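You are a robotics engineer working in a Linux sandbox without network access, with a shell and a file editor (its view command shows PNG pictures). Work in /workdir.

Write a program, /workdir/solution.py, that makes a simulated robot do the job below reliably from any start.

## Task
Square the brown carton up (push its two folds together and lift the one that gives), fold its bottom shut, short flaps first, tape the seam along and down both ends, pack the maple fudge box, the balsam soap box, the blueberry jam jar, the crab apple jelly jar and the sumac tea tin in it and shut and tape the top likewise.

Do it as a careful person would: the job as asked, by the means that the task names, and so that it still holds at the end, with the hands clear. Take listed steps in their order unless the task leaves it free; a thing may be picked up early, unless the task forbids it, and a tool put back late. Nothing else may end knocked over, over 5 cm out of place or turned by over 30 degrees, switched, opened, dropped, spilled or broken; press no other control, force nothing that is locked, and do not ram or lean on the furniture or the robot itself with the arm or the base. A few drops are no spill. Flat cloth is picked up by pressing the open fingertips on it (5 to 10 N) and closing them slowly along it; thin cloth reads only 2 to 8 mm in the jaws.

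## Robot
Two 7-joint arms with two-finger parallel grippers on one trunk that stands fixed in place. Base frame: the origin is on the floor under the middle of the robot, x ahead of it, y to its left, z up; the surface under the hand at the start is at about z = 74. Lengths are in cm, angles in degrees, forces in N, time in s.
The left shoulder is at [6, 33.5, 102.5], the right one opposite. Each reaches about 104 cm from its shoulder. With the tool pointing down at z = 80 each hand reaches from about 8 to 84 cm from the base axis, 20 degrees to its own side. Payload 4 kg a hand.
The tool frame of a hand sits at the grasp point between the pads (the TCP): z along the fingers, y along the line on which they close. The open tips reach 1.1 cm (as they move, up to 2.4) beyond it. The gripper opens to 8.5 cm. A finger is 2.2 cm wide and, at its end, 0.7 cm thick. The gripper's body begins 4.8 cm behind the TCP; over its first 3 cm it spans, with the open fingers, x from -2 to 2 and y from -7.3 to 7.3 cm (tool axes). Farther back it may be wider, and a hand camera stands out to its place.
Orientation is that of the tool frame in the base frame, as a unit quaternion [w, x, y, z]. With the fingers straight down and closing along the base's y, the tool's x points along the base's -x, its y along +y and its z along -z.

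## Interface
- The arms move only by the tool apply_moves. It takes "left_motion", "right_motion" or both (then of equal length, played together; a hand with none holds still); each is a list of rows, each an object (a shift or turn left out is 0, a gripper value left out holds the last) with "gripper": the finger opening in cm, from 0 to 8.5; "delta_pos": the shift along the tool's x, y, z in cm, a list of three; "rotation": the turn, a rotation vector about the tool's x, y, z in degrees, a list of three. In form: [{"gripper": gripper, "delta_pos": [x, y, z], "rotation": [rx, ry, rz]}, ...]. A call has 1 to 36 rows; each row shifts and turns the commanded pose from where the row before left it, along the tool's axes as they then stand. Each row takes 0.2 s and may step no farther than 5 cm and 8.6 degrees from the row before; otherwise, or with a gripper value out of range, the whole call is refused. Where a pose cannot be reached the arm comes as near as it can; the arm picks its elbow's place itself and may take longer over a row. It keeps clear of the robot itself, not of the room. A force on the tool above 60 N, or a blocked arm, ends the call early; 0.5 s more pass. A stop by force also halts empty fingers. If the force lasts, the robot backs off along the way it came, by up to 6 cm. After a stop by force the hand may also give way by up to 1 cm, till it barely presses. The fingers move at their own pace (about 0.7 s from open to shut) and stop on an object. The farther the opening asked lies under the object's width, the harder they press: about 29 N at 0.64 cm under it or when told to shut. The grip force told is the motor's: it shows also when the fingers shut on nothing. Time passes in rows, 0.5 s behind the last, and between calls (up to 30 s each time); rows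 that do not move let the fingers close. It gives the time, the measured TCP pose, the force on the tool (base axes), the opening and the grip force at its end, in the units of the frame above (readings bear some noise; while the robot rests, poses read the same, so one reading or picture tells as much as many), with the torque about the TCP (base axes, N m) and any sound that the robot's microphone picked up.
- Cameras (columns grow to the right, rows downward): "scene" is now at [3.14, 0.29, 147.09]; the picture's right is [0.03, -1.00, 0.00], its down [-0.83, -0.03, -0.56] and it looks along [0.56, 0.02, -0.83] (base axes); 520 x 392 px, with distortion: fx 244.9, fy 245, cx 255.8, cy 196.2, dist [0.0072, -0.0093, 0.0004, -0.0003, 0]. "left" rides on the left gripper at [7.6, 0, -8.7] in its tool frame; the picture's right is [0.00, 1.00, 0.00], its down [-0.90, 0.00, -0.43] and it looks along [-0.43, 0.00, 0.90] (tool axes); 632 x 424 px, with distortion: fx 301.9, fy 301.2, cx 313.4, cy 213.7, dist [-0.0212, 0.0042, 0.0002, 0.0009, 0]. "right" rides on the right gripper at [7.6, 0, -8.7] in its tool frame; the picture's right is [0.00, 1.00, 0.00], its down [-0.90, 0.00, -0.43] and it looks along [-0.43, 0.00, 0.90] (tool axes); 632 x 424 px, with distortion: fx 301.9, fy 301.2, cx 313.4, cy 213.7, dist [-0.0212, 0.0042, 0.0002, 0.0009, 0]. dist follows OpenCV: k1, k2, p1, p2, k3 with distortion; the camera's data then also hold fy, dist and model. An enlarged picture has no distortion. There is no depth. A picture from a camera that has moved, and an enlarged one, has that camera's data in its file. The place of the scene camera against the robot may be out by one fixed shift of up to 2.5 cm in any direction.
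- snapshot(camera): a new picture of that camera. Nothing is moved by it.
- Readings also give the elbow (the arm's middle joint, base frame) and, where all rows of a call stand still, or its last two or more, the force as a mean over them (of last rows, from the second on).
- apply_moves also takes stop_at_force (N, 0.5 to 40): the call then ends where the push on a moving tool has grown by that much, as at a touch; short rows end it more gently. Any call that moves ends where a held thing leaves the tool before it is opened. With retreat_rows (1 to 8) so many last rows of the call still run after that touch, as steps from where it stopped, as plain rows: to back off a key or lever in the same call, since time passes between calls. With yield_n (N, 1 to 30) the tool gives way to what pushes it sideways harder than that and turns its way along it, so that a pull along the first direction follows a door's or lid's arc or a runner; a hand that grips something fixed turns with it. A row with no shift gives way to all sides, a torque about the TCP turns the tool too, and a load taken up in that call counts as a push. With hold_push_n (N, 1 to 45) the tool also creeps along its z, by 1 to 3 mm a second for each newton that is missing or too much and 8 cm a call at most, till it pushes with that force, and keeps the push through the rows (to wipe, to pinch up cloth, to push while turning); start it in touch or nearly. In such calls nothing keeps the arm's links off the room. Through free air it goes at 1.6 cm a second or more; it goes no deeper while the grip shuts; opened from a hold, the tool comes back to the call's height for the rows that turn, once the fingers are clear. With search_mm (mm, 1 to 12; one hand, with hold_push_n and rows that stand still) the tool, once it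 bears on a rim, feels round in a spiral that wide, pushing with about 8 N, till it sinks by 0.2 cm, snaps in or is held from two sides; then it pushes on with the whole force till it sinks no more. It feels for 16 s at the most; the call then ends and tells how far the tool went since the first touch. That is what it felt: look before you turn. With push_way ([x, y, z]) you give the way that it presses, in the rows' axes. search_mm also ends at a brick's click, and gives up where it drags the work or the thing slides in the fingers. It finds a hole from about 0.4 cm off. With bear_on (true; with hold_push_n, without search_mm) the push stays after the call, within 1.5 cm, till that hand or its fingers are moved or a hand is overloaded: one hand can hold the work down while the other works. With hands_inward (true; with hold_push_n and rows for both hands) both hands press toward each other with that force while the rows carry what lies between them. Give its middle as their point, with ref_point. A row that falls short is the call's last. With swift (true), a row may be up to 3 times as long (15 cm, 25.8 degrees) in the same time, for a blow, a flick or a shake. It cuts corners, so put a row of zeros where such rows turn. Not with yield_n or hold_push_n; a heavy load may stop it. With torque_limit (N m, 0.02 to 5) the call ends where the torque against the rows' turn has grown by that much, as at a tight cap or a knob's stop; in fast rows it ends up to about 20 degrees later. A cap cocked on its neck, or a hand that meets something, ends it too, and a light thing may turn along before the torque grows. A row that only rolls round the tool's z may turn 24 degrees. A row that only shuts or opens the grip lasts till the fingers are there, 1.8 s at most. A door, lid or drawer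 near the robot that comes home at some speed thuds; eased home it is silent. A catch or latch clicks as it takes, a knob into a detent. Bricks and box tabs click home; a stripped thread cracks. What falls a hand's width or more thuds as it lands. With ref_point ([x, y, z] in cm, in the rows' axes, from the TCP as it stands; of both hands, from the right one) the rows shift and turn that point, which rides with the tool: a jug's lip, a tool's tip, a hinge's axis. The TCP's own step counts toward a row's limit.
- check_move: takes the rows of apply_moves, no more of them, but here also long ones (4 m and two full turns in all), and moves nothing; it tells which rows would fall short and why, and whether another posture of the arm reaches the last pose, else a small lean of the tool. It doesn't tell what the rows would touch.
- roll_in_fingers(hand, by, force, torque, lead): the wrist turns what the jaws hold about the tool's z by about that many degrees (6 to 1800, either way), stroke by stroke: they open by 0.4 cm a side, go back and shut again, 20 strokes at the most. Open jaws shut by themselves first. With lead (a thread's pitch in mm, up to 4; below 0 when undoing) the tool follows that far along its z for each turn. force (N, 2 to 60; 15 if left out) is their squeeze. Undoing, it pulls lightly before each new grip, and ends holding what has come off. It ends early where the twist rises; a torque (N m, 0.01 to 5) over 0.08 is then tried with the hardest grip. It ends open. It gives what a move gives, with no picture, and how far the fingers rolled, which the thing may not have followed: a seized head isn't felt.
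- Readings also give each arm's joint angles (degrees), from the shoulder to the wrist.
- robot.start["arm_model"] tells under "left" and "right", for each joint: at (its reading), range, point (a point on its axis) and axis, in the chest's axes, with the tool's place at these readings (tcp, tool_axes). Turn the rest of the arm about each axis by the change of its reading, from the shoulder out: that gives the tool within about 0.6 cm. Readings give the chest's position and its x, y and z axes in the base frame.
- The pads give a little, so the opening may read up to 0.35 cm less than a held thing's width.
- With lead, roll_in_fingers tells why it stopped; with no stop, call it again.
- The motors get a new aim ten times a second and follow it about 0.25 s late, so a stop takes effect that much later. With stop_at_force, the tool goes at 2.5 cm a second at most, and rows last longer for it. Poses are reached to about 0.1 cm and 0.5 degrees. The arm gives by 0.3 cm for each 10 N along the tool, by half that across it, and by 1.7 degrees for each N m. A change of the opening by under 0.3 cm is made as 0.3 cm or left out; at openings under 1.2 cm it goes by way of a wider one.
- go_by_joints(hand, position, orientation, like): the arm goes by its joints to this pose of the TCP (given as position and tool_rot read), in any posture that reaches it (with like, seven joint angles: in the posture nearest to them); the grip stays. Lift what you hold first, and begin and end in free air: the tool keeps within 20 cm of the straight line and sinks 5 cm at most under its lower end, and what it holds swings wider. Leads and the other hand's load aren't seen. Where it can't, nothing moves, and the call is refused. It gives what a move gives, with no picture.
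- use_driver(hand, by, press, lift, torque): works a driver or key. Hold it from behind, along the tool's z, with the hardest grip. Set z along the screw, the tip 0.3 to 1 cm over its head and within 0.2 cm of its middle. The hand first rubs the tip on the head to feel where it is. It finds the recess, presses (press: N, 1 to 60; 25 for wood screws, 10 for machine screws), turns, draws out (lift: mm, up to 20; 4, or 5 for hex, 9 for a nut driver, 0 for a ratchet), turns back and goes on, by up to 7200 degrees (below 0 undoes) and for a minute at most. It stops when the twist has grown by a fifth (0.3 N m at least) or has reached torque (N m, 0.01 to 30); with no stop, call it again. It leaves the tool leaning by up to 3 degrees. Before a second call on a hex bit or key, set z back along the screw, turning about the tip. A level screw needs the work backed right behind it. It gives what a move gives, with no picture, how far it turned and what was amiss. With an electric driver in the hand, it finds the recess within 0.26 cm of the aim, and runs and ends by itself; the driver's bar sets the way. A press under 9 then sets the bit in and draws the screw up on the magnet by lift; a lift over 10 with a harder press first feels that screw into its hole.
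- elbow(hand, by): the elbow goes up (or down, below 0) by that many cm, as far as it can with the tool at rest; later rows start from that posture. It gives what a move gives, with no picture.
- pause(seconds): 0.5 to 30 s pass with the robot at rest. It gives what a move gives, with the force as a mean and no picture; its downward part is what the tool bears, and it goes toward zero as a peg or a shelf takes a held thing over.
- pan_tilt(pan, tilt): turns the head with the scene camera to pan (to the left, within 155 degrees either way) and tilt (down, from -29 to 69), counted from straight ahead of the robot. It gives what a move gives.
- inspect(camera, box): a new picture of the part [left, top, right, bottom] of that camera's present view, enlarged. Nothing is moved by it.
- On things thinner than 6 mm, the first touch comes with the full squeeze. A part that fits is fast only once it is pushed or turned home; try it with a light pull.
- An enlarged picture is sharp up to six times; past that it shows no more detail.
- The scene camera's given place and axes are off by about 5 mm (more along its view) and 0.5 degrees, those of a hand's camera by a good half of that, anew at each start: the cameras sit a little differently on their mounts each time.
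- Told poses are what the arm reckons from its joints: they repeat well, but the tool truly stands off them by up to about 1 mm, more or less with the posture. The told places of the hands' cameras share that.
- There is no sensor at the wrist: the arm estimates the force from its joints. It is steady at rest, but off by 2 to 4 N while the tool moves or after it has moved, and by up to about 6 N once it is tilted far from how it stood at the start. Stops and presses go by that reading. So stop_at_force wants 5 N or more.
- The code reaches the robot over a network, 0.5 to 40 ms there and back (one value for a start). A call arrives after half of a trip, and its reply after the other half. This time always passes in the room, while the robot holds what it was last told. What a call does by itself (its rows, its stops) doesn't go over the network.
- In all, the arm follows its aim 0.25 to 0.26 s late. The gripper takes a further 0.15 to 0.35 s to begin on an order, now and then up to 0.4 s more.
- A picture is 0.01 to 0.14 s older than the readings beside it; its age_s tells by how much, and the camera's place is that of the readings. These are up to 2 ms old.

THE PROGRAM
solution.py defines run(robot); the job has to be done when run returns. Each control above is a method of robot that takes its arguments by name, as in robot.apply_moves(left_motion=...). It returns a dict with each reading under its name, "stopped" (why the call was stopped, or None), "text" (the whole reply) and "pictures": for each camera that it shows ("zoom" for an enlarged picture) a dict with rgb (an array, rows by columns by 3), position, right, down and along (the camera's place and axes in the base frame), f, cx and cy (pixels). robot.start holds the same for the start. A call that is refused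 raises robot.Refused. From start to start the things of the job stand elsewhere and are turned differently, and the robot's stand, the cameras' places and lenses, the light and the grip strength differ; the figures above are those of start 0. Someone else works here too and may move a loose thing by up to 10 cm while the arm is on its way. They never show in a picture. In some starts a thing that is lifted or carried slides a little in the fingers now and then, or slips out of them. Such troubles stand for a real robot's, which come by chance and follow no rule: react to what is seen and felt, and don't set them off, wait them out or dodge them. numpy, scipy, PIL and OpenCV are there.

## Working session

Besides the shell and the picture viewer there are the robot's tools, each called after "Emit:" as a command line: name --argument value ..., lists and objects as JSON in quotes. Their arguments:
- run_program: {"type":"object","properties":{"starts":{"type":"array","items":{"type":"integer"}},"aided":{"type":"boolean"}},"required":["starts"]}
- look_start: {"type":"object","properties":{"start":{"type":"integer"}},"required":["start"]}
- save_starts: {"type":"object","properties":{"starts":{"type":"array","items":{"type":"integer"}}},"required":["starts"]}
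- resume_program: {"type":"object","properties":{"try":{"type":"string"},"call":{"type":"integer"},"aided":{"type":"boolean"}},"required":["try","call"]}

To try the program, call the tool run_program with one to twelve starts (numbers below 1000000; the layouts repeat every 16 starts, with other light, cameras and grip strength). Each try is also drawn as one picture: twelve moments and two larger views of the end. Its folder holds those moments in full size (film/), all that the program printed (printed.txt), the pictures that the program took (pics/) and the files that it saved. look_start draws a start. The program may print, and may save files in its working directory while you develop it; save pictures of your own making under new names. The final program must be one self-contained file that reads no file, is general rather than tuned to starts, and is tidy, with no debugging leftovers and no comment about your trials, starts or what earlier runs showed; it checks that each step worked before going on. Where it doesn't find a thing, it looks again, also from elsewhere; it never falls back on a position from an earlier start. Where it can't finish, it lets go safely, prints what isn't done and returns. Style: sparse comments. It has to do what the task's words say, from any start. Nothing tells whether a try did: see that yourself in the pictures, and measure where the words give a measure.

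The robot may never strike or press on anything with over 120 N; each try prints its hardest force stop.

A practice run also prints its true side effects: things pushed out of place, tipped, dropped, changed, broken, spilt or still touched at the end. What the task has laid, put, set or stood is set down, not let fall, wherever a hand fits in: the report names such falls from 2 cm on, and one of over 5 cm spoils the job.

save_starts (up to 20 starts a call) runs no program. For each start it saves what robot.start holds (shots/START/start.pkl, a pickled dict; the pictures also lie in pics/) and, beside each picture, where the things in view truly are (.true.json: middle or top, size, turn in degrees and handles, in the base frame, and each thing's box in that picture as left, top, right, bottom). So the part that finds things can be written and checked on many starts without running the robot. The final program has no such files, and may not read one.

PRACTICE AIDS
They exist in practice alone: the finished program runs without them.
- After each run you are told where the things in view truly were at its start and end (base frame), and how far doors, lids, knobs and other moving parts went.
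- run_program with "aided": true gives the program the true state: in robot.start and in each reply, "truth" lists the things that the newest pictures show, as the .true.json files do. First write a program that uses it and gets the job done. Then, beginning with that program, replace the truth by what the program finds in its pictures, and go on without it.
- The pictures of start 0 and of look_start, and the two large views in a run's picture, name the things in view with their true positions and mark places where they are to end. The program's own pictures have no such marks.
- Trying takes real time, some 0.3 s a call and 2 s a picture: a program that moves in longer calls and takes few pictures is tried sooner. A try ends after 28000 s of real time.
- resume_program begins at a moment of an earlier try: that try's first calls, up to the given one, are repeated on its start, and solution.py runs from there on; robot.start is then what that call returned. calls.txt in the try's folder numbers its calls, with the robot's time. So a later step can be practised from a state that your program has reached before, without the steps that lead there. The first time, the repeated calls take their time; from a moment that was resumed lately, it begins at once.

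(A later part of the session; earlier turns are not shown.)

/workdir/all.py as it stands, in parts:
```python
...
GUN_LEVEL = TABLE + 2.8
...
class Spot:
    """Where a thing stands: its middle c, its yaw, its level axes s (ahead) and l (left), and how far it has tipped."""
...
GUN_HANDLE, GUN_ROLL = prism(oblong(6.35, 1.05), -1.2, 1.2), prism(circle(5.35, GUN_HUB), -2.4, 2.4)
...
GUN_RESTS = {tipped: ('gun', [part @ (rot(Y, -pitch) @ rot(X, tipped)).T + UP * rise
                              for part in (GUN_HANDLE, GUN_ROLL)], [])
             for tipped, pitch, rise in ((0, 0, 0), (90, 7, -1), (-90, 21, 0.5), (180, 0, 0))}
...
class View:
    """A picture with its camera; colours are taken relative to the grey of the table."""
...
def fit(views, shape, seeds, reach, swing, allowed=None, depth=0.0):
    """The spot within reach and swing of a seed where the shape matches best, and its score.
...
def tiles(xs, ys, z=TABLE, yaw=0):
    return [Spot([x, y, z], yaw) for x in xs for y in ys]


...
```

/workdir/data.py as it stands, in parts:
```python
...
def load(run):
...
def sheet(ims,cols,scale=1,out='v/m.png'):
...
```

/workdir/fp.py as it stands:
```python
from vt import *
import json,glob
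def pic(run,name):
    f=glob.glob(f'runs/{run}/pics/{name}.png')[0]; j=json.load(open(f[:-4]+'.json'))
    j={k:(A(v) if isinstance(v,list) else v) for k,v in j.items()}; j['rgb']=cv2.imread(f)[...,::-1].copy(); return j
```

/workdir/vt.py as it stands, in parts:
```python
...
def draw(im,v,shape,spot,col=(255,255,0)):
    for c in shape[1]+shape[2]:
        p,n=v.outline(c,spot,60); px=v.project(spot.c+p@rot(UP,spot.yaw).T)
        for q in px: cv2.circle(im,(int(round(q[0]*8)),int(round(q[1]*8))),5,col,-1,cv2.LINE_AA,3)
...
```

```bash
cd /workdir && cat src/c_eyes.py
```

```text
def prism(outline, low, high):
    return A([[x, y, z] for x, y in outline for z in (low, high)])


def oblong(half_s, half_l, s=0.0):
    return [(s + a * half_s, b * half_l) for a in (-1, 1) for b in (-1, 1)]


def circle(radius, centre=(0, 0)):
    return [(centre[0] + radius * cosd(a), centre[1] + radius * sind(a)) for a in range(0, 360, 12)]


def over(value, level, width):
    return np.clip((value - level) / width + 0.5, 0, 1)


# A shape is its tint, the corners of its convex parts of that tint, and further outlines that show as edges.
def good_shape(name, on_card=False):
    length, width, height = GOODS[name]
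    tint = ('cream', 'green', 'purple', 'red', 'other')[list(GOODS).index(name)]
    if 'jar' in name:
        return tint, [prism(circle(2.1), height - 1.3, height)], []
    if 'tin' in name and on_card:
        return 'grey', [prism(circle(2.2), height, height)], []
    base = circle(width / 2) if length == width else oblong(length / 2, width / 2)
    body, top = prism(base, 0, height), prism(base, height, height)
    return (tint, [top], [body]) if tint == 'cream' else (tint, [body], [top])


def lying_shape(name):
    """A round good on its side, with its lid toward s."""
    _, width, height = GOODS[name]
    lid, body = prism(circle(width / 2), height - 1.1, height), prism(circle(width / 2), 0, height - 1.1)
    parts = body, lid
    if 'jar' in name:
        parts = prism(circle(2.1), height - 1.1, height), prism(circle(2.3), 0.3, height - 1.9)
    tinted, shiny = ((corners - UP * height / 2) @ rot(Y, -90) + UP * width / 2 for corners in parts)
    return good_shape(name)[0], [tinted], [shiny]


def carton_shape(half_s, half_l, low, high, shear, lying):
    """Folded card springs back, so the carton is never quite square."""
    skew = np.outer(UP, Y) if lying else np.outer(Y, X)
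    corners = prism(oblong(half_s - 0.23, half_l - 0.15), low, high)
    return 'card', [corners + corners @ skew * sind(shear)], []


FLAT_SHAPE = 'card', [A([[s, l, z] for s in (-13.5, 13.5) for l, z in (
    (20.2, 0), (20.2, 0.75), (3.5, 1.4), (-3.5, 0), (-20.2, 0.65), (-20.2, 1.4))])], []
GUN_HANDLE, GUN_ROLL = prism(oblong(6.35, 1.05), -1.2, 1.2), prism(circle(5.35, GUN_HUB), -2.4, 2.4)
GUN_SHAPE = 'red', [GUN_HANDLE, prism(circle(3.55, GUN_HUB), 2.4, 2.4)], []
# The gun at rest, by how far it has tipped about its handle.
GUN_RESTS = {tipped: ('gun', [part @ (rot(Y, -pitch) @ rot(X, tipped)).T + UP * rise
                              for part in (GUN_HANDLE, GUN_ROLL)], [])
             for tipped, pitch, rise in ((0, 0, 0), (90, 7, -1), (-90, 21, 0.5), (180, 0, 0))}
LEAFLET_SHAPE = 'other', [A([[s, l, z] for l in (-21, 21) for s, z in ((0, 0), (13.9, 26.3))])], []


class View:
    """A picture with its camera; colours are taken relative to the grey of the table."""

    def __init__(self, picture, shift=0.0, turn=0.0):
        self.position = rot(UP, turn) @ picture['position'] + shift
        self.axes = rot(UP, turn) @ np.column_stack([picture['right'], picture['down'], picture['along']])
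        self.focal = A([picture['f'], picture.get('fy', picture['f'])])
        self.centre = A([picture['cx'], picture['cy']])
        self.dist = picture.get('dist', np.zeros(5))
        logs = np.log(cv2.GaussianBlur(picture['rgb'].astype(np.float32), (0, 0), 0.8) + 8)
        self.size = A(logs.shape[1::-1])
        table = self.project(A([[[x, y, TABLE] for x in range(35, 67)] for y in range(-75, 37)]))
        pixels = self.sample(logs, table)[self.shows(table)]
        grey = pixels[(np.ptp(pixels, axis=1) < 0.32) & (np.abs(pixels.mean(axis=1) - 4.85) < 0.7)]
        self.tone = logs - (np.median(grey, axis=0) if len(grey) > 50 else np.float32(5))
        r, g, b = self.tone.transpose(2, 0, 1)
        bright, warm, green = (r + g + b) / 3, r - b, g - (r + b) / 2
        lit, unlike_card = over(logs.max(axis=2), 3.9, 0.3), over(r - g - 2.5 * (g - b), 0, 0.2)
        self.tints = {'card': lit * over(warm, 0.3, 0.3) * over(green, -0.15, 0.1),
                      'red': lit * over(-green, 0.1, 0.12) * over(warm, 0.17, 0.14) * unlike_card,
                      'purple': lit * over(-green, 0.14, 0.16) * over(-warm - 0.3 * green, -0.05, 0.1),
                      'green': lit * over(green, 0.08, 0.1) * over(g - r, 0.02, 0.06),
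                      'cream': over(bright + warm, 0.22, 0.2) * over(-np.hypot(warm, 2 * green), -0.4, 0.1),
                      'grey': over(-warm, -0.25, 0.2) * over(bright, -0.8, 0.3),
                      'other': np.maximum(over(np.hypot(warm, 2 * green), 0.14, 0.14), over(bright, 0.17, 0.15)),
                      'table': (np.hypot(warm, 2 * green) < 0.12) * over(-np.abs(bright), -0.3, 0.1)}
        self.tints['gun'] = np.maximum(self.tints['red'], self.tints['card'])

    def project(self, p):
        d = (p - self.position) @ self.axes
        x, y = np.moveaxis(d[..., :2] / np.maximum(d[..., 2:], 1), -1, 0)
        k1, k2, p1, p2, _ = self.dist
        rr = np.minimum(x * x + y * y, 3)
        k = 1 + rr * (k1 + rr * k2)
        bent = x * k + 2 * p1 * x * y + p2 * (rr + 2 * x * x), y * k + 2 * p2 * x * y + p1 * (rr + 2 * y * y)
        return (np.stack(bent, axis=-1) * self.focal + self.centre).astype(np.float32)

    def shows(self, pixels):
        return np.all((pixels > 2) & (pixels < self.size - 3), axis=-1)

    def sample(self, image, pixels):
        return cv2.remap(image, pixels.astype(np.float32), None, cv2.INTER_LINEAR, borderMode=cv2.BORDER_REPLICATE)

    def outline(self, corners, spot, count):
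        """Points on the outline of a convex part as seen from here, and its outward normals in the picture."""
        pixels = self.project(spot.c + corners @ rot(UP, spot.yaw).T)
        ring = cv2.convexHull(pixels, returnPoints=False)[:, 0]
        sides = pixels[np.roll(ring, -1)] - pixels[ring]
        ends = np.r_[0, np.cumsum(norm(sides))]
        marks = (np.arange(count) + 0.5) / count * ends[-1]
        side = np.searchsorted(ends, marks) - 1
        part = (marks - ends[side]) / norm(sides)[side]
        points = corners[ring[side]] + (corners[np.roll(ring, -1)[side]] - corners[ring[side]]) * part[:, None]
        return points, unit(sides[side])[:, ::-1] * [1, -1]

    def match(self, shape, spot, shifts, turn, blur):
        """How well the shape's outline parts its tint from the rest, for the spot turned and shifted; up to 1."""
        tint, parts, edges = shape
        spot = Spot(spot.c, spot.yaw + turn)
        apart = max(1.6, blur * self.focal[0] / norm(spot.c - self.position))
        score = 0
        for i, corners in enumerate(parts + edges):
            points, normals = self.outline(corners, spot, 120 if tint == 'card' else 48)
            pixels = self.project(spot.c + points @ rot(UP, spot.yaw).T + shifts[:, None])
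            inner, outer = pixels - normals * apart, pixels + normals * apart
            step = norm(self.sample(self.tone, inner) - self.sample(self.tone, outer))
            step = step / (step + 0.25)
            if i < len(parts):
                inner, outer = self.sample(self.tints[tint], inner), self.sample(self.tints[tint], outer)
                step = 0.7 * (inner - outer) + 0.5 * step * np.maximum(inner, 0.3)
            score = score + (step * self.shows(pixels)).mean(axis=-1) * (1 if i < len(parts) else 0.5)
        return score / (len(parts) + 0.5 * len(edges))


def fit(views, shape, seeds, reach, swing, allowed=None, depth=0.0):
    """The spot within reach and swing of a seed where the shape matches best, and its score.

    With depth, the shape may also move that far along the line of sight.
    """
    size = max(np.ptp(np.vstack(shape[1]), axis=0)[:2]) / 2
    first = min(max(1.0, size / 8), max(reach, 0.5) / 2)

    def search(spot, step, n, turns, deep):
        ray = unit(spot.c - views[0].position)
        grid = np.arange(-n, n + 1) * step
        shifts = A([[x, y, 0] for x in grid for y in grid])[:, None] + np.outer(np.unique([-deep, 0, deep]), ray)
        shifts = shifts.reshape(-1, 3)
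        scores = A([sum(view.match(shape, spot, shifts, turn, 0.75 * step) for view in views) for turn in turns])
        if allowed:
            scores = scores - 9 * ~allowed(spot.c + shifts)
        i, k = np.unravel_index(np.argmax(scores), scores.shape)
        return scores[i, k], Spot(spot.c + shifts[k], spot.yaw + turns[i])

    turn = min(swing, np.degrees(1.2 * first / size))
    turns = np.arange(-np.ceil(swing / turn), np.ceil(swing / turn) + 1) * turn if swing else [0]
    coarse = sorted((search(seed, first, int(np.ceil(reach / first)), turns, 0) for seed in seeds), key=lambda f: -f[0])
    fine = []
    for _, spot in coarse[:5]:
        for scale in 0.65 ** np.arange(1, 10):
            turns = np.unique(np.arange(-2, 3) * turn * scale)
            score, spot = search(spot, first * scale, 2, turns, depth * scale)
        fine.append((spot, score))
    return max(fine, key=lambda f: f[1])


def fit_lying(view, shape, seeds, reach, allowed):
    """The outline leaves in doubt which end is which; the glints on the glass or the metal lid tell."""
    _, (tinted,), (shiny,) = shape
    band = (shiny[::2] + shiny[1::2]) / 2
    band = band[None, band[:, 2] > 3.2]

    def glints(spot):
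        return view.sample(view.tone, view.project(spot.c + band @ rot(UP, spot.yaw).T)).mean(axis=-1).std()

    first, _ = fit([view], shape, seeds, reach, 180, allowed)
    ways = first, Spot(first.at(2 * tinted[:, 0].mean()), first.yaw + 180)
    return max((fit([view], shape, [way], 0.8, 15, allowed) for way in ways), key=lambda f: f[1] + glints(f[0]))


def tiles(xs, ys, z=TABLE, yaw=0):
    return [Spot([x, y, z], yaw) for x in xs for y in ys]


GUN_PLACES = tiles(range(16, 81, 10), range(-84, -10, 10), GUN_LEVEL)


def border(views, inward, nearest, farthest, span):
    """The table's border that faces against the yaw inward, as a spot on it whose s points onto the table."""
    depths = np.arange(nearest - 3, farthest + 3, 0.5)
    found = []
    for turn in range(-6, 7):
        line = Spot([0, 0, TABLE], inward + turn)
        grid = line.c + depths[:, None, None] * line.s + np.arange(*span)[:, None] * line.l
        table = np.max([view.sample(view.tints['table'].astype(np.float32), pixels) * view.shows(pixels)
                        for view in views for pixels in [view.project(grid)]], axis=0).mean(axis=1)
        rise = np.convolve(table, [1, 2, 2, 2, 0, -2, -2, -2, -1], 'valid')
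        found.append((rise.max(), Spot(line.at(depths[rise.argmax() + 4]), line.yaw)))
    return max(found, key=lambda f: f[0])[1]


class Eyes:
    """Finds things by their shapes. What it cannot find, it gives as None."""

    def __init__(self, robot, hands):
        self.robot, self.hands = robot, hands
        self.shift = {camera: np.zeros(3) for camera in HANDS + ('scene',)}
        self.turn, self.pan = 0.0, None

    def face(self, pan):
        if pan != self.pan:
            self.pan = pan
            self.robot.pan_tilt(pan=pan, tilt=57)
            self.wide()

    def seek(self, look, what):
        """Looks again with the head turned where the first look fails."""
        for pan in (-5, 12, -22):
            self.face(pan)
            found = look()
            if found:
                break
        self.face(-5)
        if not found:
            raise Miss(what + ' is not to be seen')
        return found

    def from_hand(self, hand):
        return View(self.robot.snapshot(camera=hand)['pictures'][hand], self.hands.pose(hand)[1] @ self.shift[hand])

    def wide(self):
        self.picture = self.robot.snapshot(camera='scene')['pictures']['scene']
        return View(self.picture, self.shift['scene'], self.turn)

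    def close_up(self, spot, half_s, half_l, top):
        view = View(self.picture, self.shift['scene'], self.turn)
        corners = at_height(spot.c, 0) + prism(oblong(half_s, half_l), TABLE, top) @ rot(UP, spot.yaw).T
        pixels = view.project(corners)
        low = np.clip(pixels.min(axis=0), 0, view.size - 60)
        high = np.clip(pixels.max(axis=0), low + 60, view.size)
        reply = self.robot.inspect(camera='scene', box=[int(v) for v in (*low, *high)])
        return View(reply['pictures']['zoom'], self.shift['scene'], self.turn)

    @staticmethod
    def sure(found, least=0.35):
        return found[0] if found[1] > least else None

    def flat_from_above(self, depth=0.0):
        spot, _ = fit([self.wide()], FLAT_SHAPE, tiles(range(30, 71, 12), range(-40, 9, 12)), 6, 35)
        return self.sure(fit([self.close_up(spot, 18, 25, TABLE)], FLAT_SHAPE, [spot], 1.5, 2, depth=depth))

    def measure_hand_camera(self, hand, flat):
        """Rolling the hand by half a turn reverses what its camera is off by. Gives the carton's true place."""
        hands = self.hands
        side = flat.l * SIDE[hand]
        options = []
        for lean in (5, 20, 35):
            z = -UP * cosd(lean) - side * sind(lean)
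            for way in (1, -1):
                for end in (1, -1):
                    R = tool(z, end * flat.s)
                    poses = [(flat.c + S @ [3, 0, -29], S) for a in range(0, 181, 20) for S in [R @ rot(UP, way * a)]]
                    room = min(map(hands.room_at, poses))
                    options.append((hands.cost(hand, poses) + lean / 20 + max(0, 3 - room), poses))
        poses = min(options, key=lambda option: option[0])[1]
        hands.travel(hand, poses, gap=8.5)
        self.shift[hand] = np.zeros(3)
        rows, seen = [], []
        for i in range(2):
            if i:
                hands.go(**{hand: poses[1:]}, turn=8.5)
            seen.append(self.sure(fit([self.from_hand(hand)], FLAT_SHAPE, [flat], 4, 4, depth=0.8), 0.3))
            rows.append(np.column_stack([X, Y, -hands.pose(hand)[1]]))
        hands.park(hand)
        if None in seen:
            return None
        x, y, *shift = np.linalg.lstsq(np.vstack(rows), np.hstack([s.c - UP * TABLE for s in seen]), rcond=None)[0]
        self.shift[hand] = A(shift)
        return Spot([x, y, TABLE], (seen[0].yaw + seen[1].yaw) / 2)

    def measure_cameras(self):
        """All the cameras sit a little off their told places. The flat carton shows by how much."""
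        self.shift['scene'], self.turn = np.zeros(3), 0.0
        before = self.flat_from_above(2.2)
        if not before:
            return None
        left, right = (self.measure_hand_camera(h, Spot(at_height(before.c, TABLE), before.yaw)) for h in HANDS)
        after = self.flat_from_above(2.2)
        if not (left and right and after and after.near(before, 0.5, 1) and left.near(right, 0.7, 2)):
            return None
        flat, seen = left.toward(right, 0.5), before.toward(after, 0.5)
        self.turn = flat.yaw - seen.yaw
        self.shift['scene'] = flat.c - rot(UP, self.turn) @ seen.c
        return flat

    def leaflet(self):
        return self.sure(fit([self.wide()], LEAFLET_SHAPE, tiles(range(58, 95, 12), range(-40, 21, 12)), 6, 25), 0.3)

    def borders(self, things):
        views = [self.wide(), self.from_hand('left')]
        x, y = A([spot.c[:2] for spot in things]).T
        return border(views, 0, 10, x.min(), (-40, 35)), border(views, -90, -75, -y.max(), (20, 70))

    def goods(self, names):
        """What the head does not see, the left hand looks for from above."""
        found = dict.fromkeys(names)
        for place in (None, (40, 25), (55, 5), (35, 0)):
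            missing = sorted((name for name in names if not found[name]), key=lambda name: 'tin' in name)
            if missing and place:
                self.hands.travel('left', [(A([*place, 106.0]), leaning(-X, 0))], gap=8.5)
            if missing:
                view = self.from_hand('left') if place else self.close_up(Spot([46, 15, TABLE], 0), 32, 32, TABLE + 6)
            for name in missing:
                found[name] = self.find_good(view, name, tiles(range(20, 78, 10), range(-12, 50, 10)), 5, found)
        if not all(found.values()):
            raise Trouble('the %s is not to be seen' % next(name for name in names if not found[name]))
        return found

    def find_good(self, view, name, seeds, reach, others, least=0.54):
        def allowed(p):
            gaps = [norm((p - spot.c)[:, :2]) - 4.5 for other, spot in others.items() if spot and other != name]
            return np.min(gaps + [self.hands.from_blocks(p)], axis=0) > 0

        found = fit([view], good_shape(name), seeds, reach, 90 * ('box' in name), allowed)
        if 'box' not in name and found[1] < 0.75:
            spot, score = fit_lying(view, lying_shape(name), seeds, reach, allowed)
            if score > max(found[1] + 0.05, 0.47):
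                return Spot(spot.c, spot.yaw, 90)
        return self.sure(found, least)

    def good(self, name, goods):
        prior = goods[name]
        seeds = [Spot(prior.at(s, l), prior.yaw) for s in (-8, 0, 8) for l in (-8, 0, 8)]
        found = self.find_good(self.from_hand('left'), name, seeds, 4, goods, 0.47)
        period = 360 if prior.tipped or found and found.tipped else 180
        return found and Spot(found.c, prior.yaw + wrap(found.yaw - prior.yaw, period), found.tipped)

    def in_carton(self, name, box, others):
        def allowed(p):
            gaps = [from_good(p, other, spot) - 1.5 for other, spot in others.items()]
            return np.min(gaps + [-1.5 - outside(p, box, LONG / 2, WIDE / 2)], axis=0) > 0

        seeds = [Spot(at_height(box.at(s, l), TABLE + 0.5), box.yaw) for s in (-7, 0, 7) for l in (-3.5, 3.5)]
        view = self.from_hand('left')
        return self.sure(fit([view], good_shape(name, True), seeds, 3.5, 90 * ('box' in name), allowed))

    def flat(self, prior):
        views = [self.from_hand(hand) for hand in HANDS]
        return self.sure(fit(views, FLAT_SHAPE, [prior], 3, 5), 0.6)

    def gun_from_above(self):
        return self.sure(fit([self.wide(), self.from_hand('right')], GUN_SHAPE, GUN_PLACES, 5, 180), 0.6)

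    def gun_as_it_lies(self, prior):
        """A gun that was let go may lie anywhere and any way up, so the right hand looks at it from two sides."""
        def look(spot, aside):
            side = unit(at_height(self.hands.aim['right'][1][:, 0], 0) + 0.3 * X)
            p = np.clip(spot.at(5) + side * 7, [34, -60, 102], [54, -34, 102]) + Y * aside
            self.hands.travel('right', [(p, leaning(side, 0))], gap=8.5)
            return self.from_hand('right')

        for place in [prior] + tiles((36, 60), (-35, -60)):
            handle = self.sure(fit([look(place, 0)], ('red', [GUN_HANDLE], []), GUN_PLACES, 5, 90), 0.4)
            if not handle:
                continue
            views = [look(handle, aside) for aside in (-8, 8)]
            seeds = handle, Spot(handle.c, handle.yaw + 180)
            fits = {tipped: fit(views, shape, seeds, 4, 10) for tipped, shape in GUN_RESTS.items()}
            tipped = max(fits, key=lambda tipped: fits[tipped][1])
            spot = self.sure(fits[tipped], 0.9)
            if spot:
                return Spot(spot.c, spot.yaw, tipped)
        raise Trouble('the tape gun is not to be seen')

    def gun(self, prior):
        return self.sure(fit([self.from_hand('right')], GUN_SHAPE, [prior], 4, 12), 0.55)

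    def carton(self, prior, half_s, half_l, top, lying=False):
        """The best match near the prior, and its score."""
        shapes = [carton_shape(half_s, half_l, TABLE - prior.c[2], top - prior.c[2], shear, lying)
                  for shear in range(-6, 7, 2)]
        spot, _ = fit([self.close_up(prior, half_s + 13, half_l + 13, top)], shapes[3], [prior], 12, 35)
        view = self.close_up(spot, half_s + 4, half_l + 4, top)
        spot, score = max((fit([view], shape, [spot], 1.5, 3, depth=1.5) for shape in shapes), key=lambda f: f[1])
        ray = spot.c - view.position
        return Spot(spot.c + ray * (prior.c[2] - spot.c[2]) / ray[2], spot.yaw), score

    def taped(self, box):
        """The head sees the seam and the near wall, the right hand the far wall."""
        def shows(view, line):
            tones = view.sample(view.tone, view.project(A([line + box.l * l for l in (-4.2, -1, 1, 4.2)])))
            steps = np.diff(tones, axis=0)[::2]
            return np.mean(norm(steps - 0.8 * steps.mean(axis=-1, keepdims=True)).min(axis=0) > 0.1) > 0.8

        far, near = (A([box.at(end * HALF_LONG, 0, -down) for down in np.linspace(1, 4.5, 12)]) for end in (1, -1))
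        seam = A([box.at(s, 0, CARD / 2) for s in range(-11, 12)])
        peek = box.at(HALF_LONG + 3, 0, 3.5), leaning(box.s, 0)
        view = self.close_up(box, HALF_LONG + 2, HALF_WIDE + 2, box.c[2])
        self.hands.travel('right', [shifted(peek, UP * 5), peek], gap=8.5)
        self.hands.go(right=peek)
        whole = shows(self.from_hand('right'), far) and shows(view, seam) and shows(view, near)
        self.hands.back_off('right')
        return whole

    def gun_in_hand(self):
        """The hub's shift in the gun's axes and its turn about the closing line, from the dark ring round it."""
        view, (p, R) = self.from_hand('right'), self.hands.pose('right')
        axes = R @ leaning(X, 0).T
        view.position, view.axes = (view.position - p) @ axes + GUN_GRASP - GUN_HUB, axes.T @ view.axes
        ring = A([[cosd(a), sind(a), 0] for a in range(0, 360, 4)])

        def pixels(slip, points):
            return view.project(slip[:3] + points @ rot(Y, slip[3]).T)

        def red_inside(slip):
            inner, outer = (pixels(slip, ring[None] * radius) for radius in (3.35, 3.85))
            red = view.tints['red']
            return np.mean((view.sample(red, inner) - view.sample(red, outer)) * view.shows(outer))

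        slip = max((A([x, 0, z, turn]) for x in np.arange(-1.5, 3.5, 0.25) for z in np.arange(-3.5, 2, 0.25)
                    for turn in (-10, 5, 20)), key=red_inside)
        dark = cv2.morphologyEx(view.tone.max(axis=2), cv2.MORPH_BLACKHAT, np.ones((19, 19), np.uint8))
        for span in (0.5, 0.3, 0.15):
            across = pixels(slip, ring[:, None] * np.linspace(3.6 - span, 3.6 + span, 61)[:, None])
            depth = view.sample(dark, across) * view.shows(across).all(axis=1)[:, None]
            seen = depth.max(axis=1) > 0.3
            if seen.sum() < 20:
                return None
            weight = np.maximum(depth - 0.6 * depth.max(axis=1, keepdims=True), 0)[seen, :, None]
            marks, points = (across[seen] * weight).sum(axis=1) / weight.sum(axis=1), ring[seen] * 3.6
            normals = unit(pixels(slip, points @ rot(UP, 1)) - pixels(slip, points))[:, ::-1] * [1, -1]

            def misses(slip):
                return np.r_[((pixels(slip, points) - marks) * normals).sum(axis=1), slip[1]]

            def slopes(slip):
                return A([(misses(slip + d) - misses(slip)) / d.max() for d in np.diag([0.02, 0.02, 0.02, 0.3])]).T

            slip = least_squares(misses, slip, slopes, loss='soft_l1', x_scale=[1, 1, 1, 10]).x
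        return slip * [1, 0, 1, 1] if np.median(np.abs(misses(slip))) < 1 else None
```

```bash
cd /workdir && sed -n 1,125p src/a_kin.py; cat x_drop.py; cat src/dev_run.py | cut -c1-160
```

```text
"""Squares up a flat carton, shuts and tapes its bottom, packs five goods, shuts and tapes its top."""
import re
from collections import namedtuple

import cv2
import numpy as np
from scipy.optimize import least_squares
from scipy.spatial.transform import Rotation as Rot

A = np.array
X, Y, UP = np.eye(3)
HANDS = ('left', 'right')
SIDE = {'left': 1, 'right': -1}

TABLE = 74.0
# The carton: inside length and width, the height from flap hinge to flap hinge, the flaps and the card.
LONG, WIDE, TALL, FLAP, CARD = 24.0, 17.0, 10.2, 8.4, 0.33
HALF_LONG, HALF_WIDE = LONG / 2 + CARD, WIDE / 2 + CARD
ON_FLAPS, ON_BOTTOM = TABLE + FLAP + TALL + 0.1, TABLE + TALL + CARD / 2
# Length, width and height of the goods, in the order of packing.
GOODS = {'maple fudge box': (8.5, 5.0, 3.5), 'balsam soap box': (7.5, 4.8, 2.8), 'blueberry jam jar': (4.8, 4.8, 6.0),
         'crab apple jelly jar': (4.8, 4.8, 6.0), 'sumac tea tin': (5.1, 5.1, 6.2)}
# The tape gun, from the middle of its handle, x toward its nose and z up as it lies.
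GUN_LEVEL = TABLE + 2.8
GUN_GRASP, GUN_HUB, GUN_ROLLER = A([4.6, 0, 0]), A([12.29, 2.62, 2.4]), A([22.94, -3.38, 0])
# How far the tape goes down the end walls.
TAIL = 6.3


class Trouble(Exception):
    pass


class Miss(Trouble):
    """A trouble that has spoilt nothing, so that the step can be begun again."""


def sind(a):
    return np.sin(np.radians(a))


def cosd(a):
    return np.cos(np.radians(a))


def norm(v):
    return np.linalg.norm(v, axis=-1)


def unit(v):
    v = A(v, float)
    return v / norm(v)[..., None]


def wrap(a, period=360):
    return (a + period / 2) % period - period / 2


def rot(axis, deg):
    return Rot.from_rotvec(unit(axis) * np.radians(deg)).as_matrix()


def rotvec(R):
    return Rot.from_matrix(R).as_rotvec()


def frame(yaw):
    return A([cosd(yaw), sind(yaw), 0]), A([-sind(yaw), cosd(yaw), 0])


class Spot:
    """Where a thing stands: its middle c, its yaw, its level axes s (ahead) and l (left), and how far it has tipped."""

    def __init__(self, c, yaw, tipped=0):
        self.c, self.yaw, self.tipped = A(c, float), float(yaw), tipped
        self.s, self.l = frame(yaw)

    def at(self, s=0, l=0, z=0):
        return self.c + self.s * s + self.l * l + UP * z

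    def local(self, p):
        return (A(p) - self.c) @ rot(UP, self.yaw)

    def toward(self, other, t):
        return Spot(self.c + (other.c - self.c) * t, self.yaw + (other.yaw - self.yaw) * t)

    def near(self, other, cm, degrees):
        return norm((self.c - other.c)[:2]) < cm and abs(self.yaw - other.yaw) < degrees


def at_height(p, z):
    return A([p[0], p[1], z])


def outside(p, spot, half_s, half_l):
    """The level distance of points from a rectangle, below zero inside it."""
    out = np.abs(spot.local(p)[..., :2]) - [half_s, half_l]
    return norm(np.maximum(out, 0)) + np.minimum(out.max(axis=-1), 0)


def from_good(p, name, spot):
    length, width, _ = GOODS[name]
    if length == width:
        return norm(spot.local(p)[..., :2]) - width / 2
    return outside(p, spot, length / 2, width / 2)


def tool(z, x):
    """Tool axes with the fingers along z and the camera's side toward x."""
    z = unit(z)
    x = unit(x - z * (x @ z))
    return np.column_stack([x, np.cross(z, x), z])


def leaning(toward, deg):
    """Fingers down, the wrist leaning to the side that the camera is on."""
    return tool(-UP * cosd(deg) - toward * sind(deg), toward)


def tip_reach(gap):
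    return 2.38 - 1.25 * (gap / 8.5) ** 2.4


def touching(p, n, R, gap):
    """The pose in which the fingertips rest at p on a surface with the normal n."""


def drops(job):
    hands = job.hands
    rnd = np.random.default_rng(int(job.flat.c[0] * 100))
    job.gun_home = None
    for n in range(DROPS):
        carry = job.carry_gun
        t = rnd.uniform(0.1, 1) if n % 2 == 0 else 1.0
        wild = n % 2

        def cut(poses, *a):
            if len(poses) != 2:
                return carry(poses, *a)
            p, R = between(poses[0], poses[1], t)
            if wild:
                R = rot(R[:, 2], rnd.uniform(-40, 30)) @ rot(R[:, 0], 0) @ R
                R = rot(np.cross(R[:, 2], UP), rnd.uniform(-8, 12)) @ R
                p = p - Y * 8 - UP * rnd.uniform(0, 6)
            carry([poses[0], (p, R)], *a)
            hands.grip(right=5)
            raise Miss('dropped')
        job.carry_gun = cut
        try:
            job.take_gun()
        except Miss as miss:
            log('MISS', miss)
        job.carry_gun = carry
        hands.grip(right=5)
        job.gun_back = None
        hands.robot.pause(seconds=1.5)
        hands.robot.snapshot(camera='scene')
        g = TT['red tape gun']
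        log('DROP', n, 'call', CALLS[0], 't %.2f wild %d' % (t, wild), {k: g[k] for k in ('centre', 'yaw', 'tilt', 'handles', 'size', 'foot_top_z', 'call')})
        print('drop', n, 't %.2f wild %d' % (t, wild), g['centre'], g['yaw'], g['tilt'])
        job.tidy_gun()
        g = TT['red tape gun']
        log('TIDY', n, 'call', CALLS[0], g['centre'], g['yaw'], g['tilt'])


DROPS = 10
_steps = Job.steps
Job.steps = lambda self: _steps(self)[:6] + [('drops', lambda: drops(self))]


import base64, json, pickle, sys, time, traceback
LOG = open('log.txt', 'w')
TT = {}
CALLS = [0]


def log(*a):
    print(*a, file=LOG, flush=True)


def keep(kind, r, T=None):
    for cam, pic in r['pictures'].items():
        pic = dict(pic)
        pic['png'] = cv2.imencode('.png', pic.pop('rgb')[..., ::-1])[1].tobytes()
        with open('data.pkl', 'ab') as f:
            pickle.dump({'kind': kind, 'cam': cam, 'call': CALLS[0], 'pic': pic, 'truth': r.get('truth'),
                         'now': {k: v for k, v in r.items() if k not in ('pictures', 'truth', 'text')}}, f)


def brief(truth):
    T = {t['name'].replace('brown carton ', ''): t for t in truth or []}
    c = T.get('brown carton')
    ab = lambda n: ''.join(w[0] for w in n.split())
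    return (('%s %s/%s ' % (c['centre'], round(c['yaw']), c['tilt']) if c else '') +
            ' '.join('%s=%.0f' % (ab(n), t['now']) for n, t in sorted(T.items()) if 'now' in t and ('lap' in n or n == 'left wall')))


class Counted:
    def __init__(self, robot):
        self._r, self.start, self.Refused, self.step = robot, robot.start, robot.Refused, -1

    def __getattr__(self, name):
        f = getattr(self._r, name)

        def call(**kw):
            CALLS[0] += 1
            where = [fr for fr in traceback.extract_stack()[:-1] if fr.name not in ('move', 'go', 'swing', 'grip', 'bear', 'lift_off', 'roll', 'travel', 'see', 
            try:
                r = f(**kw)
            except self.Refused as e:
                log(CALLS[0], name, 'REFUSED', str(e)[:150])
                raise
            if r.get('truth'):
                TT.update({t['name']: dict(t, call=CALLS[0]) for t in r['truth']})
            if name in ('snapshot', 'inspect'):
                keep([fr.name for fr in traceback.extract_stack()[:-1] if fr.name not in ('wide', 'close_up', 'from_hand', '<listcomp>')][-1], r)
                return r
            hs = [h for h in HANDS if h + '_motion' in kw or kw.get('hand') == h]
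            text = ' '.join('%s%s F%s g%.1f/%.0f' % (h[0], np.round(r[h + '_position'], 1).tolist(), np.round(r[h + '_force']).astype(int).tolist(), r[h + '_fin
            log(CALLS[0], 't%.0f' % r.get('time_s', 0), '%s:%d' % (where.name, where.lineno), name[:4], text, r.get('stopped') or '', r.get('heard') or '',
                *[k for k in r if 'reach' in k or 'leant' in k], *(['q%s' % np.round(r[h + '_joint angles']).astype(int).tolist() for h in hs] if name != 'apply
            if name == 'apply_moves' and self.step in SNAP:
                CALLS[0] += 1
                s = self._r.inspect(camera='scene', box=BOX) if BOX else self._r.snapshot(camera='scene')
                log('   ', CALLS[0], brief(s.get('truth')))
            return r
        return call


def run(robot):
    robot = Counted(robot)
    job = Job(robot)
    if STATE:
        st = pickle.loads(base64.b64decode(STATE))
        CALLS[0] = st['calls']
        fix = lambda v: Spot(*v[1:]) if isinstance(v, tuple) and len(v) and isinstance(v[0], str) and v[0] == 'Spot' else {k: fix(x) for k, x in v.items()} if i
        job.__dict__.update(fix(st['job'])); job.eyes.__dict__.update(fix(st['eyes']))
        job.eyes.picture['rgb'] = np.zeros((392, 520, 3), np.uint8)
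        job.hands.blocks, job.hands.aim = st['blocks'], st['aim']
    for i, (name, step) in enumerate(job.steps()):
        if not FIRST <= i <= LAST:
            continue
        robot.step = i
        flat = lambda v: ('Spot', v.c, v.yaw) if isinstance(v, Spot) else {k: flat(x) for k, x in v.items()} if isinstance(v, dict) else tuple(map(flat, v)) if 
        part = lambda o: flat({k: v for k, v in o.__dict__.items() if k not in ('hands', 'eyes', 'robot', 'picture')} | ({'picture': dict(o.picture, rgb=None)} 
        pickle.dump({'calls': CALLS[0], 'job': part(job), 'eyes': part(job.eyes), 'blocks': job.hands.blocks, 'aim': job.hands.aim}, open('state%d.pkl' % i, 'wb
        log('=== step', i, name, 'after call', CALLS[0])
        try:
            job.do(step) if hasattr(job, 'do') else step()
        except (Trouble, robot.Refused) as trouble:
            print('Stopped in step', i, name, ':', trouble, 'line', traceback.extract_tb(sys.exc_info()[2])[-2].lineno, 'call', CALLS[0])
            log('STOP', trouble)
            robot.snapshot(camera='scene')
            job.let_go()
            break
        except Exception:
            log(traceback.format_exc())
            print('CRASH in step', i, traceback.format_exc()[-300:])
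            break
    else:
        i += 1
        pickle.dump({'calls': CALLS[0], 'job': part(job), 'eyes': part(job.eyes), 'blocks': job.hands.blocks, 'aim': job.hands.aim}, open('state%d.pkl' % (LAST 
        print('done; calls', CALLS[0], 'cpu %.0f' % time.process_time())
    robot.snapshot(camera='scene')


def peek(job, hand='right'):
    hands, box = job.hands, job.box
    for end in (1, -1):
        pose = box.at(end * (HALF_LONG + 3), 0, 3.5), leaning(end * box.s, 0)
        try:
            hands.travel(hand, [shifted(pose, UP * 5), pose], gap=8.5)
            hands.go(**{hand: pose})
            r = hands.robot.snapshot(camera=hand)
            cv2.imwrite('peek%d_%d.png' % (CALLS[0], end), r['pictures'][hand]['rgb'][..., ::-1])
            hands.go(**{hand: shifted(pose, UP * 5)})
        except Trouble as t:
            log('PEEK', t)
    hands.park(hand)
    v = job.eyes.close_up(box, HALF_LONG + 3, HALF_WIDE + 3, box.c[2])
```

```bash
cd /workdir && cat t_rest.py; echo ------; cat t_rest2.py; echo -----; cat data.py; cat b.py; python3 - <<'E'
from data import *
import collections
for r in ('063_start76','063_start73'):
    d=load(r)
    print(collections.Counter((x['kind'],x['cam'],bool(x['truth'])) for x in d))
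E
```

```text
from fp import *
def gun_below(view):
    handle, hs = fit([view], ('red', [GUN_HANDLE], []), tiles(range(16, 81, 10), range(-84, -10, 10), GUN_LEVEL), 5, 90)
    seeds = handle, Spot(handle.c, handle.yaw + 180)
    fits = {t: fit([view], shape, seeds, 3, 10) for t, shape in GUN_RESTS.items()}
    return handle,hs,fits
if __name__=='__main__':
  ims=[]
  for run,n in [a.split(':') for a in sys.argv[1:]]:
    p=pic(run,n+'_right'); v=View(p); t0=time.time(); h,hs,f=gun_below(v)
    t=max(f,key=lambda t:f[t][1])
    print(run,n,'handle %.2f'%hs,{t:round(float(s),2) for t,(_,s) in f.items()},t,f[t][0].c.round(1),round(f[t][0].yaw),'%.1fs'%(time.time()-t0))
    im=p['rgb'].copy(); draw(im,v,GUN_RESTS[t],f[t][0],(0,255,0)); ims.append(im)
  sheet(ims,3,0.8)
------
from vt import *
import re
for run in sys.argv[1:]:
    D=[d for d in load(run) if d['kind']=='look']
    for a,b in zip(D,D[1:]):
        if b['call']-a['call']>4: continue
        t=b['T'].get('red tape gun') or a['T'].get('red tape gun')
        if not t: continue
        views=[View(a['pic']),View(b['pic'])]
        h,hs=fit(views[:1],('red',[GUN_HANDLE],[]),tiles(range(16, 81, 10), range(-84, 7, 10), GUN_LEVEL),5,90)
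        f={k:fit(views,s,(h,Spot(h.c,h.yaw+180)),4,10) for k,s in GUN_RESTS.items()}
        k=max(f,key=lambda k:f[k][1])
        print(run[-2:],a['call'],'h %.2f'%hs,{k:round(float(s),2) for k,(_,s) in f.items()},k,f[k][0].c[:2].round(1),round(f[k][0].yaw),'| true',t['handles'],t['yaw'],t['tilt'],t['foot_top_z'])
-----
import pickle,glob,cv2,numpy as np
def load(run):
    out=[]
    with open(sorted(glob.glob(f'runs/{run}/data.pkl'))[-1],'rb') as f:
        while True:
            try: d=pickle.load(f)
            except EOFError: break
            d['pic']['rgb']=cv2.imdecode(np.frombuffer(d['pic'].pop('png'),np.uint8),1)[...,::-1].copy()
            d['T']={t['name']:t for t in d['truth'] or []}
            out.append(d)
    return out
def sheet(ims,cols,scale=1,out='v/m.png'):
    ims=[cv2.resize(i,None,fx=scale,fy=scale,interpolation=cv2.INTER_AREA) for i in ims]
    h=max(i.shape[0] for i in ims);w=max(i.shape[1] for i in ims)
    M=np.zeros((h*((len(ims)+cols-1)//cols),w*cols,3),np.uint8)
    for k,i in enumerate(ims):
        if i.ndim==2: i=np.repeat((np.clip(i,0,1)*255).astype(np.uint8)[...,None],3,2)
        M[k//cols*h:k//cols*h+i.shape[0],k%cols*w:k%cols*w+i.shape[1]]=i
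    cv2.imwrite(out,M[...,::-1])
#!/usr/bin/env python3
"""b.py [final] [eyes=dev|real] [from=RUN:STEP] [last=N] [snap=1,2] [box=l,t,r,b] [x=extra.py]"""
import sys,glob,pickle,base64,ast
o=dict(a.split('=') if '=' in a else (a,1) for a in sys.argv[1:])
rd=lambda f:open('src/'+f).read()
if 'final' in o: s=rd('a_kin.py')+rd('b_hands.py')+rd('c_eyes.py')+rd('d_job.py')
else:
    e=rd('dev_eyes.py') if o.get('eyes','real')=='dev' else rd('c_eyes.py')+rd('dev_check.py')
    s=rd('a_kin.py')+rd('b_hands.py')+e+rd('d_job.py')+rd('dev_run.py')
    if 'x' in o: s+=open(o['x']).read()
    state,first=None,0
    if 'from' in o:
        run,first=o['from'].split(':'); first=int(first); d=sorted(glob.glob(f'runs/{run}*'))[-1]
        raw=open(f'{d}/state{first}.pkl','rb').read(); state=base64.b64encode(raw).decode()
        print('resume',d,'call',pickle.loads(raw)['calls'])
    ints=lambda k:[int(x) for x in o[k].split(',')] if k in o else []
    s+=f"\n\nSTATE={state!r}\nFIRST,LAST={first},{int(o.get('last',99))}\nSNAP={ints('snap')}\nTRUTH={ints('truth')}\nBOX={ints('box')}\n"
ast.parse(s); open('solution.py','w').write(s)
Counter({('carton', 'zoom', True): 8, ('flat_from_above', 'scene', True): 4, ('flat_from_above', 'zoom', True): 4, ('good', 'left', True): 4, ('goods', 'zoom', True): 3, ('look', 'right', True): 3, ('leaflet', 'scene', True): 2, ('measure_hand_camera', 'left', True): 2, ('measure_hand_camera', 'right', True): 2, ('run', 'scene', True): 2, ('face', 'scene', True): 1, ('gun_from_above', 'scene', True): 1, ('gun_from_above', 'right', True): 1, ('borders', 'scene', True): 1, ('borders', 'left', True): 1, ('flat', 'left', True): 1, ('flat', 'right', True): 1, ('gun', 'right', True): 1, ('gun_in_hand', 'right', True): 1, ('drops', 'scene', True): 1})
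Counter({('carton', 'zoom', True): 8, ('flat_from_above', 'scene', True): 5, ('flat_from_above', 'zoom', True): 5, ('good', 'left', True): 4, ('look', 'right', True): 4, ('goods', 'zoom', True): 3, ('leaflet', 'scene', True): 2, ('measure_hand_camera', 'left', True): 2, ('measure_hand_camera', 'right', True): 2, ('gun', 'right', True): 2, ('run', 'scene', True): 2, ('face', 'scene', True): 1, ('gun_from_above', 'scene', True): 1, ('gun_from_above', 'right', True): 1, ('borders', 'scene', True): 1, ('borders', 'left', True): 1, ('flat', 'left', True): 1, ('flat', 'right', True): 1, ('gun_in_hand', 'right', True): 1, ('drops', 'scene', True): 1})
```

```bash
cd /workdir && ls -d runs/063*; cat vt.py | head -40; python3 - <<'E'
from data import *
import glob
for r in sorted(glob.glob('runs/063*')):
    d=load(r[5:])
    print(r,[(x['call'],'red tape gun' in x['T']) for x in d if x['kind']=='look'])
E
grep -h "DROP\|TIDY" runs/063_start*/log.txt | cut -c1-330
```

```text
runs/063_start64
runs/063_start71
runs/063_start73
runs/063_start76
import sys,time,vis0
from data import load,sheet
exec(''.join(open('src/'+f).read() for f in ('a_kin.py','c_eyes.py')))
def tspot(T,n):
    t=T[n]
    if n=='brown carton':
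        f=Spot(at_height(t['centre'],TABLE),t['yaw']+90); return Spot(f.at(l=-8.5),f.yaw)
    if n=='red tape gun':
        g=Spot(at_height(t['centre'],GUN_LEVEL),t['yaw']); return Spot(g.at(-8.9,-1.67),g.yaw)
    if n=='carton leaflet':
        L=Spot(at_height(t['centre'],TABLE),t['yaw']+90); return Spot(L.at(-9.65),L.yaw)
    return Spot(at_height(t['centre'],TABLE),t['yaw'])
def draw(im,v,shape,spot,col=(255,255,0)):
    for c in shape[1]+shape[2]:
        p,n=v.outline(c,spot,60); px=v.project(spot.c+p@rot(UP,spot.yaw).T)
        for q in px: cv2.circle(im,(int(round(q[0]*8)),int(round(q[1]*8))),5,col,-1,cv2.LINE_AA,3)
def tbox(T,z):
    g=lambda n:A(T['brown carton'+n]['centre']) if 'brown carton'+n in T else None
    f=g(''); yaw=T['brown carton']['yaw']
    if g(' back wall') is not None: c=(f+g(' back wall'))/2
    elif g(' left wall') is not None and g(' right wall') is not None: c=(g(' left wall')+g(' right wall'))/2
    else:
        w=g(' left wall') if g(' left wall') is not None else g(' right wall'); s=frame(yaw)[0]
        if w is None: return None
        c=w-s*12*np.sign((w-f)@s)
    return Spot(at_height(c,z),wrap(yaw-45,180)+45)
runs/063_start64 [(170, False), (172, False), (174, False)]
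runs/063_start71 [(142, False), (144, False), (146, False), (148, False), (160, False), (162, False), (164, False), (181, False), (183, False), (185, False), (187, False), (189, False)]
runs/063_start73 [(177, False), (179, False), (181, False), (183, False)]
runs/063_start76 [(168, False), (170, False), (172, False)]
DROP 0 call 166 t 0.44 wild 0 {'centre': [54.7, -46.4, 98.4], 'yaw': -40.0, 'tilt': 74, 'handles': [[49.2, -42.8, 105.2]], 'size': [30.7, 12.5, 5.8], 'foot_top_z': [81.9, 114.9], 'call': 162}
DROP 0 call 138 t 0.40 wild 0 {'centre': [49.5, -44.3, 98.5], 'yaw': -47.0, 'tilt': 68, 'handles': [[43.9, -39.8, 104.6]], 'size': [30.7, 12.5, 5.8], 'foot_top_z': [82.4, 114.5], 'call': 134}
TIDY 0 call 164 [44.0, -52.6, 76.9] 5.0 0
DROP 1 call 177 t 1.00 wild 1 {'centre': [58.5, -31.1, 110.8], 'yaw': 28.0, 'tilt': 101, 'handles': [[53.7, -32.5, 118.9]], 'size': [30.7, 12.5, 5.8], 'foot_top_z': [94.0, 127.5], 'call': 173}
DROP 0 call 174 t 0.75 wild 0 {'centre': [49.9, -25.9, 105.0], 'yaw': -45.0, 'tilt': 77, 'handles': [[46.2, -23.9, 113.5]], 'size': [30.7, 12.5, 5.8], 'foot_top_z': [88.4, 121.6], 'call': 170}
DROP 0 call 164 t 0.33 wild 0 {'centre': [49.6, -41.0, 96.9], 'yaw': -47.0, 'tilt': 65, 'handles': [[43.7, -36.1, 102.4]], 'size': [30.7, 12.5, 5.8], 'foot_top_z': [81.3, 112.4], 'call': 160}
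```

```bash
cd /workdir && cat > t_rest2.py <<'E'
from vt import *
ims=[]
for spec in sys.argv[1:]:
    run,calls=spec.split(':'); calls=[int(c) for c in calls.split(',')]
    D=[d for d in load(run) if d['kind']=='look' and d['call'] in calls]
    views=[View(d['pic']) for d in D]
    h,hs=fit(views[:1],('red',[GUN_HANDLE],[]),tiles(range(16, 81, 10), range(-84, 7, 10), GUN_LEVEL),5,90)
    f={k:fit(views,s,(h,Spot(h.c,h.yaw+180)),4,10) for k,s in GUN_RESTS.items()}
    k=max(f,key=lambda k:f[k][1])
    print(spec,'h %.2f'%hs,{k:round(float(s),2) for k,(_,s) in f.items()},k,f[k][0].c.round(1),round(f[k][0].yaw))
    for d,v in zip(D,views):
        im=d['pic']['rgb'].copy(); draw(im,v,GUN_RESTS[k],f[k][0],(0,255,0)); ims.append(im)
sheet(ims,4,0.62)
E
python3 t_rest2.py 063_start76:170,172 063_start64:172,174 063_start73:181,183 063_start71:183,185 063_start71:146,148 063_start71:162,164
```

```text
063_start76:170,172 h 0.58 {0: 0.65, 90: 0.77, -90: 0.65, 180: 0.99} 180 [ 56.9 -20.7  76.8] -78
063_start64:172,174 h 0.58 {0: 0.65, 90: 0.75, -90: 0.77, 180: 0.95} 180 [ 63.2 -24.5  76.8] -84
063_start73:181,183 h 0.45 {0: 1.1, 90: 0.67, -90: 0.67, 180: 0.65} 0 [57.4 -4.4 76.8] 220
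063_start71:183,185 h 0.20 {0: 0.3, 90: 0.29, -90: 0.32, 180: 0.24} -90 [ 51.  -24.   76.8] 152
063_start71:146,148 h 0.73 {0: 1.4, 90: 0.86, -90: 0.84, 180: 0.94} 0 [ 38.2 -29.9  76.8] -63
063_start71:162,164 h 0.85 {0: 1.46, 90: 0.73, -90: 0.74, 180: 0.96} 0 [ 35.7 -55.   76.8] 6
```

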